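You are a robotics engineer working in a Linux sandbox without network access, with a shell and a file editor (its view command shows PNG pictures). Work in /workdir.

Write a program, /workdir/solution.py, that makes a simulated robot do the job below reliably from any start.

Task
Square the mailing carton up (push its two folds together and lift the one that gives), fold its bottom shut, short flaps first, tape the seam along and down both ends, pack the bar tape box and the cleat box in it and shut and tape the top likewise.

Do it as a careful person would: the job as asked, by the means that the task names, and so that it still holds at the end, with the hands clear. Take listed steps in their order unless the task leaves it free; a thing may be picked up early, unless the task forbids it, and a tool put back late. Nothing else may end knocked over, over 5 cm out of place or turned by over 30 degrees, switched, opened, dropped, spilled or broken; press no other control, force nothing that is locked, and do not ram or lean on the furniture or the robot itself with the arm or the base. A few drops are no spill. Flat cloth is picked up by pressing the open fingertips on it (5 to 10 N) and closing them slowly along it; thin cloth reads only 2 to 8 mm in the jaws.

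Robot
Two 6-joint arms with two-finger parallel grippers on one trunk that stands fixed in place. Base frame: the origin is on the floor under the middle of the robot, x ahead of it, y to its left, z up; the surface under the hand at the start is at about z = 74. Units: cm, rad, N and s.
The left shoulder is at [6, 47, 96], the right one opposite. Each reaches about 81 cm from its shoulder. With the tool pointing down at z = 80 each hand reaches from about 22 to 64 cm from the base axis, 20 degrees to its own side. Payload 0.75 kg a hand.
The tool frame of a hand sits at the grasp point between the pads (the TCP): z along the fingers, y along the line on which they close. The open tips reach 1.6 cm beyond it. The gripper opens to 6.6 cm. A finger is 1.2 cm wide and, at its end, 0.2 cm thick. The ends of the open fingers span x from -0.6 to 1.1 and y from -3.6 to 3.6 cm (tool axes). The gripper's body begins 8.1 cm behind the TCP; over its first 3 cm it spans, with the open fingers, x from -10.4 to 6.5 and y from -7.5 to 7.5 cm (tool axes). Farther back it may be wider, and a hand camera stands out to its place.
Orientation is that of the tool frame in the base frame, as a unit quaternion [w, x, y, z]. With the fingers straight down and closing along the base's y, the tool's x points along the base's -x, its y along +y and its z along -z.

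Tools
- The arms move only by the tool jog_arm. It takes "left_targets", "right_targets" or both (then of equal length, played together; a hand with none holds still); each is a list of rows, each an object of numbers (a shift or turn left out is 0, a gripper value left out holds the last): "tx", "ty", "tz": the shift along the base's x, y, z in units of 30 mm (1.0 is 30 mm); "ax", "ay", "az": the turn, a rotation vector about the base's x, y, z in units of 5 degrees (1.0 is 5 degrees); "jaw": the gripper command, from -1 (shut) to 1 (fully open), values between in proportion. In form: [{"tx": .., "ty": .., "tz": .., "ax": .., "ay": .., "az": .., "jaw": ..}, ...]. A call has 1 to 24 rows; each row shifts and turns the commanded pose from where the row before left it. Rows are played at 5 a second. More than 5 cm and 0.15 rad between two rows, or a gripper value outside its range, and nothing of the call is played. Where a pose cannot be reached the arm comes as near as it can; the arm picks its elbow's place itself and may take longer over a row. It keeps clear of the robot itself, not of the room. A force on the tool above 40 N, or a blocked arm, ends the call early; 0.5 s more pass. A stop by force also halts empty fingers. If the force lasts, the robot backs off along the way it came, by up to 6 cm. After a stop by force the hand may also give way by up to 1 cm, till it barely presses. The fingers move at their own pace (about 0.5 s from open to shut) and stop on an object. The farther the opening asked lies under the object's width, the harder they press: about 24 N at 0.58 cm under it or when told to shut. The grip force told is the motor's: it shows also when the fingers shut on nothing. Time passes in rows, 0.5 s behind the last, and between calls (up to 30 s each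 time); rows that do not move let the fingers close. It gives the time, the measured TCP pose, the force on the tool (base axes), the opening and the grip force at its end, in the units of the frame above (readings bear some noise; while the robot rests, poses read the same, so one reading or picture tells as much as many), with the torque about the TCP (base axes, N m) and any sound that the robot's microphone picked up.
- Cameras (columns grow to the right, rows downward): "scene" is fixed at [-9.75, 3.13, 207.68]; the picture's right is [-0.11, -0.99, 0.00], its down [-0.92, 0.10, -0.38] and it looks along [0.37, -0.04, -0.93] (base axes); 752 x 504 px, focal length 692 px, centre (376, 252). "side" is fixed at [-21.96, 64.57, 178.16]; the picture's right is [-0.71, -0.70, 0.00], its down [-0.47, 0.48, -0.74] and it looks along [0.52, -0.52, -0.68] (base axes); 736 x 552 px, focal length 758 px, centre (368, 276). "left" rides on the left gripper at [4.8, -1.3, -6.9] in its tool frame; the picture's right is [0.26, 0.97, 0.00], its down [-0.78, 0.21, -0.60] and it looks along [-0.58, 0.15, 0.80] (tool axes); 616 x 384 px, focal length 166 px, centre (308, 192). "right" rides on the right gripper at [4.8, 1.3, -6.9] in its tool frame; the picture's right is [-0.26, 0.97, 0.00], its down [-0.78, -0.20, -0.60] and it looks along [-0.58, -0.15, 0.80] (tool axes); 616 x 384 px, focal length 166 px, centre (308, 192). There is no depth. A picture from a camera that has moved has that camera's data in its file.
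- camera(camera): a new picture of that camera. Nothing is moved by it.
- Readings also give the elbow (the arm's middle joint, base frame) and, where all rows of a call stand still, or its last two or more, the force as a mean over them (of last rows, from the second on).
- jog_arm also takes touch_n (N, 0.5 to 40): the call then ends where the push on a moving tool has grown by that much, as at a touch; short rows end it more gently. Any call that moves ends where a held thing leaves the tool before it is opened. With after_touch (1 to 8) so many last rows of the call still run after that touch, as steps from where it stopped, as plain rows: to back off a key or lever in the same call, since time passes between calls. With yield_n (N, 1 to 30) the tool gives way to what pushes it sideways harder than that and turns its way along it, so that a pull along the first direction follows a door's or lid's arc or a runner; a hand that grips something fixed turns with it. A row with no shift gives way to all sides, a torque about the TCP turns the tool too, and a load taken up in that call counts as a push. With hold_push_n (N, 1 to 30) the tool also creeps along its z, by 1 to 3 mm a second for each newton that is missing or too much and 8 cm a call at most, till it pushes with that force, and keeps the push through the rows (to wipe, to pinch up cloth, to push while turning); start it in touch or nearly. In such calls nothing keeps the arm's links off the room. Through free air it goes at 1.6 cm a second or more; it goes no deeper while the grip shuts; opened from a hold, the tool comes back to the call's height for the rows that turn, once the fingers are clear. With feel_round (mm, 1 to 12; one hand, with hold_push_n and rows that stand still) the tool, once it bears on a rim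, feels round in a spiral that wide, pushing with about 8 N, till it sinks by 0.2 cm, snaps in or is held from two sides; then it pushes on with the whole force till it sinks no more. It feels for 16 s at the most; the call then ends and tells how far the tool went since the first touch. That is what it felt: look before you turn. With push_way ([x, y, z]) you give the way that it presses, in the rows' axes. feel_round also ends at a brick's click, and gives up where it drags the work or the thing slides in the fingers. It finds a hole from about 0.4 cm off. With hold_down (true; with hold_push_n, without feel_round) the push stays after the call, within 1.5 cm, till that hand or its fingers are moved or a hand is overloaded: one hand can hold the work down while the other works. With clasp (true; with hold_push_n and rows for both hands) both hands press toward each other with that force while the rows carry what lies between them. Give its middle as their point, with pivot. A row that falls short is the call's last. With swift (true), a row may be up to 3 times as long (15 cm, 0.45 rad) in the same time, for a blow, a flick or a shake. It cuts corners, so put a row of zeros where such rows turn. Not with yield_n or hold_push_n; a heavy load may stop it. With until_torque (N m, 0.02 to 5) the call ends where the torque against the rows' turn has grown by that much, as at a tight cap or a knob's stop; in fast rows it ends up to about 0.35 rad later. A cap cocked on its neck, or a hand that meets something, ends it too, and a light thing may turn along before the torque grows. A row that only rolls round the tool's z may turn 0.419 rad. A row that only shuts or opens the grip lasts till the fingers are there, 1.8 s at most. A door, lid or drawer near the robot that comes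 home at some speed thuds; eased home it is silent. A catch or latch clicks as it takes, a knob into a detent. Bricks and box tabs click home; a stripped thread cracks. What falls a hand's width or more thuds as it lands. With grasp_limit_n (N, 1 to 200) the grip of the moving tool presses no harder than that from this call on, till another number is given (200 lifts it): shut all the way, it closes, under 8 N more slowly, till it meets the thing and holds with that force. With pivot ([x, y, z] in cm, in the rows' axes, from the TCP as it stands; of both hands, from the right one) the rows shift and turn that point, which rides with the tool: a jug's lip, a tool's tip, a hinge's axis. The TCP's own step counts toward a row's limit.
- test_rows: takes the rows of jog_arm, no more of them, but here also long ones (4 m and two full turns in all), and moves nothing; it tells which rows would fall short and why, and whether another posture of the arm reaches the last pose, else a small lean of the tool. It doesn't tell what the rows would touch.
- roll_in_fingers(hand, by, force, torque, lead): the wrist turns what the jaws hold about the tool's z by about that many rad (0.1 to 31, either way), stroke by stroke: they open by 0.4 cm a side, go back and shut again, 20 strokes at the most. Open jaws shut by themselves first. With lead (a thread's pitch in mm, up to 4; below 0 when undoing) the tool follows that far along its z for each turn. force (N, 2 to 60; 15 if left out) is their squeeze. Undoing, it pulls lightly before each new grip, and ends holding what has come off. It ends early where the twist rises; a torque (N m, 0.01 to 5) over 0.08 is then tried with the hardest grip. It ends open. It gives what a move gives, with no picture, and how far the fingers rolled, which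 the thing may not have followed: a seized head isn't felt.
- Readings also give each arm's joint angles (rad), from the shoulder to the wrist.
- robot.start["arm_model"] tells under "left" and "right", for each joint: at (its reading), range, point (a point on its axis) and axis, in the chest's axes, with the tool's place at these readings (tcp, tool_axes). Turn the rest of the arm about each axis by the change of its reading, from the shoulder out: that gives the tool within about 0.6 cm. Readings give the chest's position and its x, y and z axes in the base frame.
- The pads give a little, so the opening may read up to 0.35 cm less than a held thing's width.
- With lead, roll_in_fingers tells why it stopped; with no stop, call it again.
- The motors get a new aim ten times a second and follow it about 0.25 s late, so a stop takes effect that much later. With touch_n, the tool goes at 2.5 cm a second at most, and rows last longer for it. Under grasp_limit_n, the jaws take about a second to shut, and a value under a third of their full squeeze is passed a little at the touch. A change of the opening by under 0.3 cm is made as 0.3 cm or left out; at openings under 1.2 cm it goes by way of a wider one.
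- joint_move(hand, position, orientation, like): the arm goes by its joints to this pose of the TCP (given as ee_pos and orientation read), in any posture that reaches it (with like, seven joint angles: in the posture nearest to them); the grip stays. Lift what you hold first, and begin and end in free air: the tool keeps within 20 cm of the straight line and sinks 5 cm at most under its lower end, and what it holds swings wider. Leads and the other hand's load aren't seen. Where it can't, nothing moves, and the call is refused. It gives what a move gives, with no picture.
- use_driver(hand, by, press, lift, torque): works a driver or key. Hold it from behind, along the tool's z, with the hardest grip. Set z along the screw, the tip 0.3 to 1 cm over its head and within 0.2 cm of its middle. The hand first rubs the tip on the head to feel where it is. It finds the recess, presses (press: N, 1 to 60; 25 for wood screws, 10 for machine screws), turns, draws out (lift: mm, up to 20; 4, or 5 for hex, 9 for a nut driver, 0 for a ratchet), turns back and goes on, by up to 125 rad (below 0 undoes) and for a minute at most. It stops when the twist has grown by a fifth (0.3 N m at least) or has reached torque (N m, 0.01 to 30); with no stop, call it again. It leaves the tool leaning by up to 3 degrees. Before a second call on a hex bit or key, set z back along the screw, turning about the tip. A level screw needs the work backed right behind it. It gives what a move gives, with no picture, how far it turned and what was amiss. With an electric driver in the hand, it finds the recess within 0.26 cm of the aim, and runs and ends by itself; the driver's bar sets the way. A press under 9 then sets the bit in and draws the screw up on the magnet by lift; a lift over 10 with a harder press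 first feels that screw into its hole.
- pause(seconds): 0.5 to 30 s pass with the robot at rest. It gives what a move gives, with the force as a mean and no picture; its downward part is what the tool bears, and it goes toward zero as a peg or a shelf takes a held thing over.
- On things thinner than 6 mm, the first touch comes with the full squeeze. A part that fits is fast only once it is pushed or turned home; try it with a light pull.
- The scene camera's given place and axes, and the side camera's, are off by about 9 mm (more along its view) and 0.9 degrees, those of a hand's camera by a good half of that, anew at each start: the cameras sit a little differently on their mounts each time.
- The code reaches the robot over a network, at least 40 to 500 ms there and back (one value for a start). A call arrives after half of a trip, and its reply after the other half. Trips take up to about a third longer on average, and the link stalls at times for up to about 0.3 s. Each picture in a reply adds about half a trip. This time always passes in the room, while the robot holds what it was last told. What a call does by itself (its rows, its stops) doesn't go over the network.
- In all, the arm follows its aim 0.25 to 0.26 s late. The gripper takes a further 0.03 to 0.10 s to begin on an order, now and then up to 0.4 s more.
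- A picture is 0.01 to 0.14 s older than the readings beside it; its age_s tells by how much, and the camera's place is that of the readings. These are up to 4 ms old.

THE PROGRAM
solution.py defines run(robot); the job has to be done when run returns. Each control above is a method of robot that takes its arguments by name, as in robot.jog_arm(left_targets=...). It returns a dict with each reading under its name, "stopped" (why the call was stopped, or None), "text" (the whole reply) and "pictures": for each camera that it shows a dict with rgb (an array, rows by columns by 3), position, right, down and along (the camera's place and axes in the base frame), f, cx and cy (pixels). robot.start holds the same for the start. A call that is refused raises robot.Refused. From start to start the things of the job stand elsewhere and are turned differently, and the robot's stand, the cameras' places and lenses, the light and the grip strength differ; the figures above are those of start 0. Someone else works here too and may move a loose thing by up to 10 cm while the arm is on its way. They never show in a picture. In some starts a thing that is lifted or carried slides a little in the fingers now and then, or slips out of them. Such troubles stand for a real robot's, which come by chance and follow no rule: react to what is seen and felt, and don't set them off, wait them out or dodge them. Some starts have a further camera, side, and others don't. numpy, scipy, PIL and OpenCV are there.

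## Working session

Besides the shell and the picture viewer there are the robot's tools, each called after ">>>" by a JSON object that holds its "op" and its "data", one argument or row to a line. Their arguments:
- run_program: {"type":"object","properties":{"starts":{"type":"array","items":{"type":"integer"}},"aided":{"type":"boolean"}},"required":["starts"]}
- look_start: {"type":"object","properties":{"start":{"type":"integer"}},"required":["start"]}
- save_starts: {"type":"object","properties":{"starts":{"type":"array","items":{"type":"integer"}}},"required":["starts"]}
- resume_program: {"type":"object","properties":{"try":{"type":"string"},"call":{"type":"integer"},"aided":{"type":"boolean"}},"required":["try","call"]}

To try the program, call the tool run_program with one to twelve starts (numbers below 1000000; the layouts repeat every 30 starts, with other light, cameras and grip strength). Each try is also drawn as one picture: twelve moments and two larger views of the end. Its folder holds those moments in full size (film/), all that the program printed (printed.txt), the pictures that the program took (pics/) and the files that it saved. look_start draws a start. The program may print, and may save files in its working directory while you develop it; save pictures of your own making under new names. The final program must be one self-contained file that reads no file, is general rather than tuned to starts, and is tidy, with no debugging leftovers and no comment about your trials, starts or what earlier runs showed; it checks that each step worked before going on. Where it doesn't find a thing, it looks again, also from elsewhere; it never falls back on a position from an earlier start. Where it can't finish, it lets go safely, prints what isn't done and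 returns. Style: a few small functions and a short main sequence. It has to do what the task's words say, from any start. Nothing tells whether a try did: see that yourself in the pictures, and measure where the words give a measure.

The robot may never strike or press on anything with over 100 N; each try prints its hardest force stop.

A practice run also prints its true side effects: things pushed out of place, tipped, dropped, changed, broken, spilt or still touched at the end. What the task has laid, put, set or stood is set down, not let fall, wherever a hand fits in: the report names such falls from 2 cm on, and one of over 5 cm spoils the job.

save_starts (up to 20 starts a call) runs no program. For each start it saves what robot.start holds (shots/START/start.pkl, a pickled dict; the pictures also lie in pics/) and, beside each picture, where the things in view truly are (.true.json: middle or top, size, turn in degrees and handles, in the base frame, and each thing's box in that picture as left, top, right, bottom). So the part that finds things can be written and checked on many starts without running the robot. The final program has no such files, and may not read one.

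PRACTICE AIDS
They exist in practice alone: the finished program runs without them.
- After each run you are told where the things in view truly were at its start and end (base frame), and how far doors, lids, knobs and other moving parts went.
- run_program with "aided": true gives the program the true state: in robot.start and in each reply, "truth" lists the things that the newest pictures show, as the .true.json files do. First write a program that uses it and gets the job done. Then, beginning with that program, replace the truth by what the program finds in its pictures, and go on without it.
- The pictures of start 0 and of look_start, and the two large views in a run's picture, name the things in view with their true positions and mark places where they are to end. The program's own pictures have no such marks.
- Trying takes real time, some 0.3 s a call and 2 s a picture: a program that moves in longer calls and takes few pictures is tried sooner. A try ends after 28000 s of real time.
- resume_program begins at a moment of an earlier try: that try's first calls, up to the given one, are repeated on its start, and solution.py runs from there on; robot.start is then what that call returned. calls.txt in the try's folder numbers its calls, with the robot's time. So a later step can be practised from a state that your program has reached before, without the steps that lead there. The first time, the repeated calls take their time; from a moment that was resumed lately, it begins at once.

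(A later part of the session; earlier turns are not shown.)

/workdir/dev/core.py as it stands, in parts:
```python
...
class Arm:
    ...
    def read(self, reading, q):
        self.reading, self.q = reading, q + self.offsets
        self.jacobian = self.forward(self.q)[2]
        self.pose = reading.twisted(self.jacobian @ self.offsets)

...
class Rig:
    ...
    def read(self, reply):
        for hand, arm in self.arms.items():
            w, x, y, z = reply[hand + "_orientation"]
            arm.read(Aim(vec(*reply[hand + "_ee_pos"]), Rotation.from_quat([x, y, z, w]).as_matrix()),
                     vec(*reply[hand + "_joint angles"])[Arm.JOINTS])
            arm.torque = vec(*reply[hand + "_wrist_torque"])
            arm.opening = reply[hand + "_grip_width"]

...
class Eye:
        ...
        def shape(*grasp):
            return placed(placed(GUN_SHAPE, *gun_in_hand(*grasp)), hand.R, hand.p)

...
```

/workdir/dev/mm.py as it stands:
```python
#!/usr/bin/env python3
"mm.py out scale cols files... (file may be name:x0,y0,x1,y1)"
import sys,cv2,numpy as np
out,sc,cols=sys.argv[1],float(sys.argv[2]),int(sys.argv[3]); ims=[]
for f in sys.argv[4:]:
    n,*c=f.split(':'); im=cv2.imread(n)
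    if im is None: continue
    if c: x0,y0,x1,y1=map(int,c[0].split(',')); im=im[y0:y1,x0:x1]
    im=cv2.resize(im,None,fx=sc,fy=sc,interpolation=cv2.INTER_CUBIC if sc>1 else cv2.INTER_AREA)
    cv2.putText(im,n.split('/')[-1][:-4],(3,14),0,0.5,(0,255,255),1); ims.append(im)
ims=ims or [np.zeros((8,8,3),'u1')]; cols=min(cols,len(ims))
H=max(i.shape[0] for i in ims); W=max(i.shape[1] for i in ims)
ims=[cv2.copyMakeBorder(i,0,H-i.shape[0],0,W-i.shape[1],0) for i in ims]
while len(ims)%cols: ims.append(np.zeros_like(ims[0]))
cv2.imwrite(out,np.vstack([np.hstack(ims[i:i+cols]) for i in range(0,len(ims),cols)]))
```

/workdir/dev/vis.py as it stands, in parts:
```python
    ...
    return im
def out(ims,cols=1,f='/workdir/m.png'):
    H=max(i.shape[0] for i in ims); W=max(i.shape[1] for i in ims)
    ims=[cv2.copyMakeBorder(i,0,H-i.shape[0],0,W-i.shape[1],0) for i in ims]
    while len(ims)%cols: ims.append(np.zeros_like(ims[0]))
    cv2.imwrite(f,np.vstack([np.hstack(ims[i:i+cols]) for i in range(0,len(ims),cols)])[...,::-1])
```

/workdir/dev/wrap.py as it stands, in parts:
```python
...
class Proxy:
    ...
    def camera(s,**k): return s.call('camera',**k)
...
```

>>> {"op": "run_program", "data": {
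  "starts": [1,2,5],
  "aided": true
}}

```text
start 1: the program ran to its end; ended at 1010 s after 416 calls; force stops 0; side effects: none; picture: runs/110_start1/film.png
truly, at the start (base frame, cm): mailing carton middle [45.1, -15.7, 74.2], turned -55.0 degrees; bar tape box middle [57.0, 7.0, 76.5], turned -90.0 degrees; mailing carton inside top [41.4, -18.3, 81.3], turned -55.0 degrees; cleat box middle [42.5, 4.6, 75.5], turned -46.0 degrees; mailing carton back bottom flap middle [46.1, -32.2, 75.1], turned to 0.0 degrees (shut 90.0, open 0.0); mailing carton back wall middle [53.2, -27.2, 75.1], turned to 178.0 degrees (shut 90.0, open 0.0); mailing carton front bottom flap middle [38.0, -20.7, 74.2], turned to 0.0 degrees (shut 90.0, open 0.0); mailing carton left bottom flap middle [36.6, -18.0, 74.8], turned to 0.0 degrees (shut 90.0, open 0.0); mailing carton left wall middle [43.3, -13.3, 74.8], turned to 2.0 degrees (shut 90.0, open 0.0); mailing carton back top flap middle [60.2, -22.2, 75.1], turned to 0.0 degrees (shut 90.0, open 0.0); red tape gun middle [53.7, -53.2, 76.9], turned 15.0 degrees; mailing carton front top flap middle [52.1, -10.8, 74.2], turned to 0.0 degrees (shut 90.0, open 0.0); mailing carton left top flap middle [50.1, -8.5, 74.8], turned to 0.0 degrees (shut 90.0, open 0.0)
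truly, at the end (base frame, cm): mailing carton middle [37.4, -24.8, 79.2], turned 176.0 degrees; bar tape box middle [36.8, -17.0, 77.0], turned 87.0 degrees; mailing carton inside top [37.9, -17.7, 74.8], turned 176.0 degrees; cleat box middle [42.1, -15.8, 76.2], turned 86.0 degrees; mailing carton front top flap middle [37.6, -21.3, 84.3], turned to 90.3 degrees (shut 90.0, open 0.0); mailing carton right top flap middle [31.0, -17.1, 83.8], turned to 92.1 degrees (shut 90.0, open 0.0); mailing carton left top flap middle [44.2, -18.2, 83.9], turned to 90.9 degrees (shut 90.0, open 0.0); mailing carton back top flap middle [37.6, -14.0, 84.3], turned to 90.4 degrees (shut 90.0, open 0.0); mailing carton right wall middle [27.5, -17.0, 79.2], turned to 87.8 degrees (shut 90.0, open 0.0); mailing carton front bottom flap middle [37.6, -21.3, 74.2], turned to 90.0 degrees (shut 90.0, open 0.0); mailing carton right bottom flap middle [31.0, -17.1, 74.5], turned to 89.7 degrees (shut 90.0, open 0.0); mailing carton left wall middle [47.8, -18.4, 79.2], turned to 87.8 degrees (shut 90.0, open 0.0); mailing carton left bottom flap middle [44.2, -18.2, 74.5], turned to 89.7 degrees (shut 90.0, open 0.0); mailing carton back wall middle [37.9, -10.5, 79.2], turned to 92.2 degrees (shut 90.0, open 0.0); red tape gun middle [54.2, -53.4, 76.9], turned 15.0 degrees; mailing carton back bottom flap middle [37.6, -14.0, 74.2], turned to 90.0 degrees (shut 90.0, open 0.0)
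truly, parts that move: mailing carton back bottom flap turns from 90 (shut) to 0 (open) degrees: 0 at the start, -2.7 to 90.4 on the way, 90 at the end; mailing carton back wall turns from 90 (shut) to 0 (open) degrees: 178 at the start, 45 to 178 on the way, 92.2 at the end; mailing carton front bottom flap turns from 90 (shut) to 0 (open) degrees: 0 at the start, -1.8 to 90.6 on the way, 90 at the end; mailing carton left bottom flap turns from 90 (shut) to 0 (open) degrees: 0 at the start, 0 to 154.5 on the way, 89.7 at the end; mailing carton left wall turns from 90 (shut) to 0 (open) degrees: 2 at the start, 2 to 135 on the way, 87.8 at the end; mailing carton back top flap turns from 90 (shut) to 0 (open) degrees: 0 at the start, -1.7 to 90.4 on the way, 90.4 at the end; mailing carton front top flap turns from 90 (shut) to 0 (open) degrees: 0 at the start, -7 to 90.6 on the way, 90.3 at the end; mailing carton left top flap turns from 90 (shut) to 0 (open) degrees: 0 at the start, 0 to 149.8 on the way, 90.9 at the end

start 2: the program ran to its end; ended at 998 s after 424 calls; force stops 0; side effects: none; picture: runs/110_start2/film.png
truly, at the start (base frame, cm): mailing carton middle [48.8, -20.3, 74.2], turned -132.0 degrees; bar tape box middle [52.0, 12.0, 76.5], turned -90.0 degrees; mailing carton inside top [45.5, -17.3, 81.3], turned -132.0 degrees; cleat box middle [43.0, 13.3, 75.5], turned -97.0 degrees; mailing carton back bottom flap middle [33.1, -24.9, 75.1], turned to 0.0 degrees (shut 90.0, open 0.0); mailing carton back wall middle [39.5, -30.7, 75.1], turned to 178.0 degrees (shut 90.0, open 0.0); mailing carton right bottom flap middle [31.4, -27.4, 74.4], turned to -0.0 degrees (shut 90.0, open 0.0); mailing carton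 right wall middle [37.5, -32.9, 74.4], turned to 2.0 degrees (shut 90.0, open 0.0); mailing carton back top flap middle [45.9, -36.4, 75.1], turned to 0.0 degrees (shut 90.0, open 0.0); mailing carton right top flap middle [43.6, -38.4, 74.4], turned to -0.0 degrees (shut 90.0, open 0.0); mailing carton front bottom flap middle [42.4, -14.5, 74.2], turned to 0.0 degrees (shut 90.0, open 0.0); mailing carton left bottom flap middle [44.7, -12.5, 74.8], turned to 0.0 degrees (shut 90.0, open 0.0); mailing carton left wall middle [50.9, -18.0, 74.8], turned to 2.0 degrees (shut 90.0, open 0.0); mailing carton front top flap middle [55.3, -26.0, 74.2], turned to 0.0 degrees (shut 90.0, open 0.0); mailing carton left top flap middle [57.0, -23.5, 74.8], turned to 0.0 degrees (shut 90.0, open 0.0); red tape gun middle [47.3, -57.8, 76.9], turned 26.0 degrees
truly, at the end (base frame, cm): mailing carton middle [37.3, -25.4, 79.2], turned 174.0 degrees; bar tape box middle [37.2, -17.4, 77.0], turned 82.0 degrees; mailing carton inside top [38.1, -18.3, 74.8], turned 174.0 degrees; cleat box middle [42.4, -16.6, 76.2], turned 82.0 degrees; mailing carton front top flap middle [37.7, -21.9, 84.3], turned to 90.3 degrees (shut 90.0, open 0.0); mailing carton right top flap middle [31.2, -17.4, 83.9], turned to 90.9 degrees (shut 90.0, open 0.0); mailing carton left top flap middle [44.3, -19.1, 83.9], turned to 90.4 degrees (shut 90.0, open 0.0); mailing carton back top flap middle [37.9, -14.6, 84.3], turned to 90.4 degrees (shut 90.0, open 0.0); mailing carton right wall middle [27.7, -17.1, 79.2], turned to 87.4 degrees (shut 90.0, open 0.0); mailing carton front bottom flap middle [37.7, -21.9, 74.2], turned to 90.0 degrees (shut 90.0, open 0.0); mailing carton right bottom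 flap middle [31.2, -17.4, 74.5], turned to 89.7 degrees (shut 90.0, open 0.0); mailing carton left wall middle [47.9, -19.4, 79.2], turned to 87.4 degrees (shut 90.0, open 0.0); red tape gun middle [47.7, -57.7, 76.9], turned 25.0 degrees; mailing carton left bottom flap middle [44.3, -19.1, 74.5], turned to 89.7 degrees (shut 90.0, open 0.0); mailing carton back wall middle [38.3, -11.1, 79.2], turned to 92.6 degrees (shut 90.0, open 0.0); mailing carton back bottom flap middle [37.9, -14.6, 74.2], turned to 90.0 degrees (shut 90.0, open 0.0)
truly, parts that move: mailing carton back bottom flap turns from 90 (shut) to 0 (open) degrees: 0 at the start, -3.8 to 90.4 on the way, 90 at the end; mailing carton back wall turns from 90 (shut) to 0 (open) degrees: 178 at the start, 45 to 178 on the way, 92.6 at the end; mailing carton right bottom flap turns from 90 (shut) to 0 (open) degrees: -0 at the start, -0 to 156.3 on the way, 89.7 at the end; mailing carton right wall turns from 90 (shut) to 0 (open) degrees: 2 at the start, 2 to 135 on the way, 87.4 at the end; mailing carton back top flap turns from 90 (shut) to 0 (open) degrees: 0 at the start, -1.5 to 90.4 on the way, 90.4 at the end; mailing carton right top flap turns from 90 (shut) to 0 (open) degrees: -0 at the start, -0 to 152.5 on the way, 90.9 at the end; mailing carton front bottom flap turns from 90 (shut) to 0 (open) degrees: 0 at the start, -1.8 to 90.5 on the way, 90 at the end; mailing carton left bottom flap turns from 90 (shut) to 0 (open) degrees: 0 at the start, 0 to 153 on the way, 89.7 at the end

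start 5: the program ran to its end; ended at 901 s after 419 calls; force stops 0; side effects: none; picture: runs/110_start5/film.png
truly, at the start (base frame, cm): mailing carton middle [48.1, -11.1, 74.2], turned -92.0 degrees; bar tape box middle [52.0, 12.0, 76.5], turned -90.0 degrees; mailing carton inside top [43.6, -11.0, 81.3], turned -92.0 degrees; cleat box middle [43.2, 13.7, 75.5], turned -81.0 degrees; mailing carton left bottom flap middle [40.0, -7.8, 74.8], turned to 0.0 degrees (shut 90.0, open 0.0); mailing carton front bottom flap middle [39.5, -10.8, 74.2], turned to 0.0 degrees (shut 90.0, open 0.0); mailing carton back bottom flap middle [38.9, -24.8, 75.1], turned to 0.0 degrees (shut 90.0, open 0.0); mailing carton left wall middle [48.2, -8.1, 74.8], turned to 2.0 degrees (shut 90.0, open 0.0); mailing carton back wall middle [47.5, -25.1, 75.1], turned to 178.0 degrees (shut 90.0, open 0.0); mailing carton left top flap middle [56.5, -8.5, 74.8], turned to 0.0 degrees (shut 90.0, open 0.0); mailing carton front top flap middle [56.7, -11.5, 74.2], turned to 0.0 degrees (shut 90.0, open 0.0); mailing carton back top flap middle [56.1, -25.5, 75.1], turned to 0.0 degrees (shut 90.0, open 0.0)
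truly, at the end (base frame, cm): mailing carton middle [38.6, -25.5, 79.2], turned 173.0 degrees; bar tape box middle [38.7, -17.2, 77.0], turned 83.0 degrees; mailing carton inside top [39.5, -18.4, 74.8], turned 173.0 degrees; cleat box middle [43.9, -16.6, 76.2], turned 83.0 degrees; mailing carton front top flap middle [39.1, -21.9, 84.3], turned to 90.5 degrees (shut 90.0, open 0.0); mailing carton right top flap middle [32.8, -17.4, 83.7], turned to 93.8 degrees (shut 90.0, open 0.0); mailing carton left top flap middle [46.0, -19.2, 83.8], turned to 92.4 degrees (shut 90.0, open 0.0); mailing carton back top flap middle [39.7, -14.7, 84.3], turned to 90.5 degrees (shut 90.0, open 0.0); mailing carton right wall middle [29.3, -17.1, 79.2], turned to 88.8 degrees (shut 90.0, open 0.0); red tape gun middle [44.8, -57.4, 76.9], turned 20.0 degrees; mailing carton front bottom flap middle [39.1, -21.9, 74.2], turned to 90.0 degrees (shut 90.0, open 0.0); mailing carton right bottom flap middle [32.8, -17.5, 74.5], turned to 89.7 degrees (shut 90.0, open 0.0); mailing carton left wall middle [49.5, -19.6, 79.2], turned to 88.8 degrees (shut 90.0, open 0.0); mailing carton left bottom flap middle [46.0, -19.2, 74.5], turned to 89.7 degrees (shut 90.0, open 0.0); mailing carton back wall middle [40.2, -11.2, 79.2], turned to 91.2 degrees (shut 90.0, open 0.0); mailing carton back bottom flap middle [39.7, -14.7, 74.2], turned to 90.0 degrees (shut 90.0, open 0.0)
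truly, parts that move: mailing carton left bottom flap turns from 90 (shut) to 0 (open) degrees: 0 at the start, 0 to 150.8 on the way, 89.7 at the end; mailing carton front bottom flap turns from 90 (shut) to 0 (open) degrees: 0 at the start, -2.3 to 90.7 on the way, 90 at the end; mailing carton back bottom flap turns from 90 (shut) to 0 (open) degrees: 0 at the start, -2.6 to 90.6 on the way, 90 at the end; mailing carton left wall turns from 90 (shut) to 0 (open) degrees: 2 at the start, 2 to 135 on the way, 88.8 at the end; mailing carton back wall turns from 90 (shut) to 0 (open) degrees: 178 at the start, 45 to 178 on the way, 91.2 at the end; mailing carton left top flap turns from 90 (shut) to 0 (open) degrees: 0 at the start, 0 to 149.2 on the way, 92.4 at the end; mailing carton front top flap turns from 90 (shut) to 0 (open) degrees: 0 at the start, -7.2 to 90.7 on the way, 90.5 at the end; mailing carton back top flap turns from 90 (shut) to 0 (open) degrees: 0 at the start, -1.9 to 90.6 on the way, 90.5 at the end
```

```bash
cd /workdir && dev/sum 110
```

```text
##### 110_start1
survey@0: | 2 flat q1.02 (49.2,-22.5,-55.2) e(0.1,-1.1,-0.2) | cal 0.81,0.83,0.95,0.78,0.80,0.76,0.74,0.83,0.82,0.68,0.77
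clear@34:
square@61: | 62 ly q0.96 (45.4,-15.9,-55.0) a-2/2 fl(49.5,-21.6,-54.8) fl(38.9,-4.2,-53.1) fl(39.1,-4.1,-89.3) fl(46.7,-9.4,-89.9) | 113 ly q1.31 (47.8,-2.8,-94.0) a-4/13 | 131 ly q1.27 (49.1,-4.3,-92.9) a88/89
stand@131: | 132 ly q1.28 (49.0,-5.5,-92.9) a92/89 e(0.2,-1.0,-0.9) w87 1,1,0,-0
short1@143: w87 1,1,0,-0 w89 91,91,-0,-0 cov-0.30,-0.32
tape1@154: w89 91,91,-0,-0 w87 90,91,-1,-0 w88 96,92,91,90 b26 b26 | 209 under_gun q0.22 (39.4,-18.4,168.1) e(0.2,-0.2,0.1) w88 96,92,91,90 b26 w88 91,92,90,90 tp0.46 tp0.68 tp0.56
gun1@250:
over@251: w88 91,92,90,90 tp0.45 w88 ?,91,90,? | 264 taped False 0.01,-0.08,-0.11,-0.09,-0.03
cleat@264: w88 0,-0,1,-0 w88 -0,0,0,?
bar@292: w88 -0,0,0,?
short2@310: w88 -0,0,0,? w88 88,90,0,? cov-0.26,-0.29
tape2@321: w88 88,90,0,? w88 88,90,-1,0 w88 95,92,90,90 b25 b25 | 375 under_gun q0.30 (37.9,-18.0,177.3) e(0.2,-0.4,1.3) w88 95,92,90,90 b23 w88 91,92,90,90 tp0.46 tp0.63 tp0.49
gun2@415: | end 416 real 1220
##### 110_start2
survey@0: | 2 flat q1.09 (43.7,-23.8,-132.3) e(-0.4,1.7,-0.3) | cal 0.74,0.74,0.87,0.85,0.87,0.77,0.91,0.89,0.89,0.73,0.78 | 29 thing s tap q0.79 (48.8,-57.2,27.2) e(1.5,0.6,1.2) | 31 thing r tap q0.53 (49.0,-57.2,26.7) e(1.7,0.6,0.7)
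clear@34:
square@61: | 62 ly q1.36 (49.8,-19.8,-131.7) a1/2 e(1.0,0.5,0.3) | 63 flat q1.35 (45.1,-25.0,-131.6) e(1.0,0.5,0.4) fl(39.0,-4.1,-131.6) fl(39.4,-4.0,-94.4) fl(39.3,-3.9,-92.2) fl(44.5,-9.0,-90.1) | 120 ly q0.95 (45.3,-2.4,-92.2) a7/13 | 137 ly q1.10 (46.3,-4.8,-92.0) a90/89
stand@137: | 138 ly q1.10 (46.3,-4.8,-92.0) a90/89 w86 1,1,0,-0
short1@149: w86 1,1,0,-0 | STOP 154 stopped in row 4 (right hand): the held thing left the tool; the commanded pose is now the measured w89 90,91,-1,-0 cov-0.33,-0.40
tape1@160: w89 90,91,-1,-0 w87 90,91,-1,-0 w88 94,92,90,90 | 182 thing r tap q0.96 (49.2,-57.1,27.1) e(1.9,0.7,1.1) | 184 thing r tap q0.96 (49.2,-57.1,27.3) e(1.9,0.7,1.3) | 193 held_gun q0.73 (0.2,-0.3,1.3,31.9) e(1.3,0.7,-0.2) | 213 held_gun q0.70 (0.3,-0.2,1.5,32.9) e(1.0,0.2,-0.2) | 215 under_gun q0.72 (40.6,-18.6,166.7) e(1.1,0.2,0.7) w87 94,92,90,90 | 222 held_gun q0.69 (0.4,-0.2,1.5,32.5) e(1.3,-0.1,0.1) | 244 thing r tap q0.96 (49.5,-56.9,27.1) e(1.8,0.8,2.1) w87 91,92,90,90 tp0.61 tp0.70 tp0.51
gun1@257:
over@258: | 259 standing q1.06 (40.5,-18.4,166.0) e(1.0,0.5,0.0) w87 91,92,90,90 tp0.61 w87 ?,90,90,? | 271 taped False -0.31,-0.27,-0.30,-0.32,-0.28
cleat@271: w87 0,0,1,0 w87 -0,0,-0,?
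bar@299: w87 -0,0,-0,? | 304 thing l bar q0.67 (51.4,28.1,-90.7) e(0.0,1.0,0.3)
short2@317: w87 -0,0,-0,? w87 88,89,-0,? cov-0.31,-0.39
tape2@328: w87 88,89,-0,? w87 87,89,-1,-0 w87 91,91,90,90 | 350 thing r tap q0.96 (49.5,-56.9,27.0) e(1.8,0.8,2.0) | 352 thing r tap q0.96 (49.5,-56.9,27.2) e(1.8,0.8,2.2) | 361 held_gun q0.72 (0.2,-0.2,1.3,31.0) e(1.4,0.6,-0.2) | 380 held_gun q0.72 (0.2,-0.2,1.5,31.6) e(1.0,0.3,-0.2) | 389 held_gun q0.69 (0.2,-0.2,1.5,31.6) e(1.1,-0.4,0.1) | 410 thing r tap q0.96 (49.5,-56.9,27.1) e(1.8,0.8,2.1) w87 90,91,90,90 tp0.63 tp0.69 tp0.52
gun2@423: | end 424 real 1197
##### 110_start5
survey@0: | 2 flat q1.24 (50.0,-17.6,-93.5) e(2.1,0.5,-1.5) | cal 0.86,0.84,0.89,0.75,0.86,0.71,0.83,0.78,0.77,0.58,0.68
clear@34: | 36 thing l cle q0.71 (42.1,13.7,-82.1) e(-1.1,-0.0,-1.1) | 38 thing l cle q0.71 (42.1,13.6,-81.7) e(-1.1,-0.1,-0.7) | 47 thing l cle q0.72 (34.8,28.1,-90.3) e(-1.1,0.1,-1.3) | 49 thing l bar q0.73 (51.0,12.0,-90.7) e(-1.0,-0.0,-0.7) | 51 thing l bar q0.69 (50.9,12.1,-90.8) e(-1.1,0.1,-0.8) | 60 thing l bar q0.72 (51.4,28.0,-90.0) e(-1.0,0.0,-1.0)
square@61: | 62 ly q1.19 (47.5,-11.0,-92.7) a1/2 fl(47.1,-17.9,-92.6) fl(44.5,-8.9,-93.5) | 104 ly q1.21 (46.1,-2.3,-97.2) a4/13 | 123 ly q1.17 (47.0,-4.7,-99.3) a88/86
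stand@123: | 124 ly q1.22 (47.0,-4.7,-99.3) a88/86 w86 1,1,0,-1
short1@135: w86 1,1,0,-1 w85 1,1,-1,-1 w88 88,89,-2,-2 cov-0.24,-0.30
tape1@156: w88 88,89,-2,-2 w87 88,89,-1,-1 w89 96,94,91,90 b27 b28 b28 w89 92,94,90,90 tp0.55 tp0.59 tp0.47
gun1@252:
over@253: w89 92,94,90,90 tp0.54 w89 ?,93,90,? | 266 taped False -0.26,-0.20,-0.26,-0.25,-0.34
cleat@266: w89 0,-0,-0,0 w89 -0,-0,-1,? | 281 thing l cle q0.66 (34.9,28.2,-90.1) e(-1.0,0.2,-1.1)
bar@294: w89 -0,-0,-1,? | 299 thing l bar q0.61 (51.4,28.3,-90.3) e(-1.0,0.3,-1.3)
short2@312: w89 -0,-0,-1,? w89 87,87,-1,? cov-0.23,-0.28
tape2@323: w89 87,87,-1,? w89 87,86,-1,-0 w89 97,94,91,90 b30 b30 b30 w89 92,94,90,90 tp0.54 tp0.53 tp0.51
gun2@418: | end 419 real 1131
```

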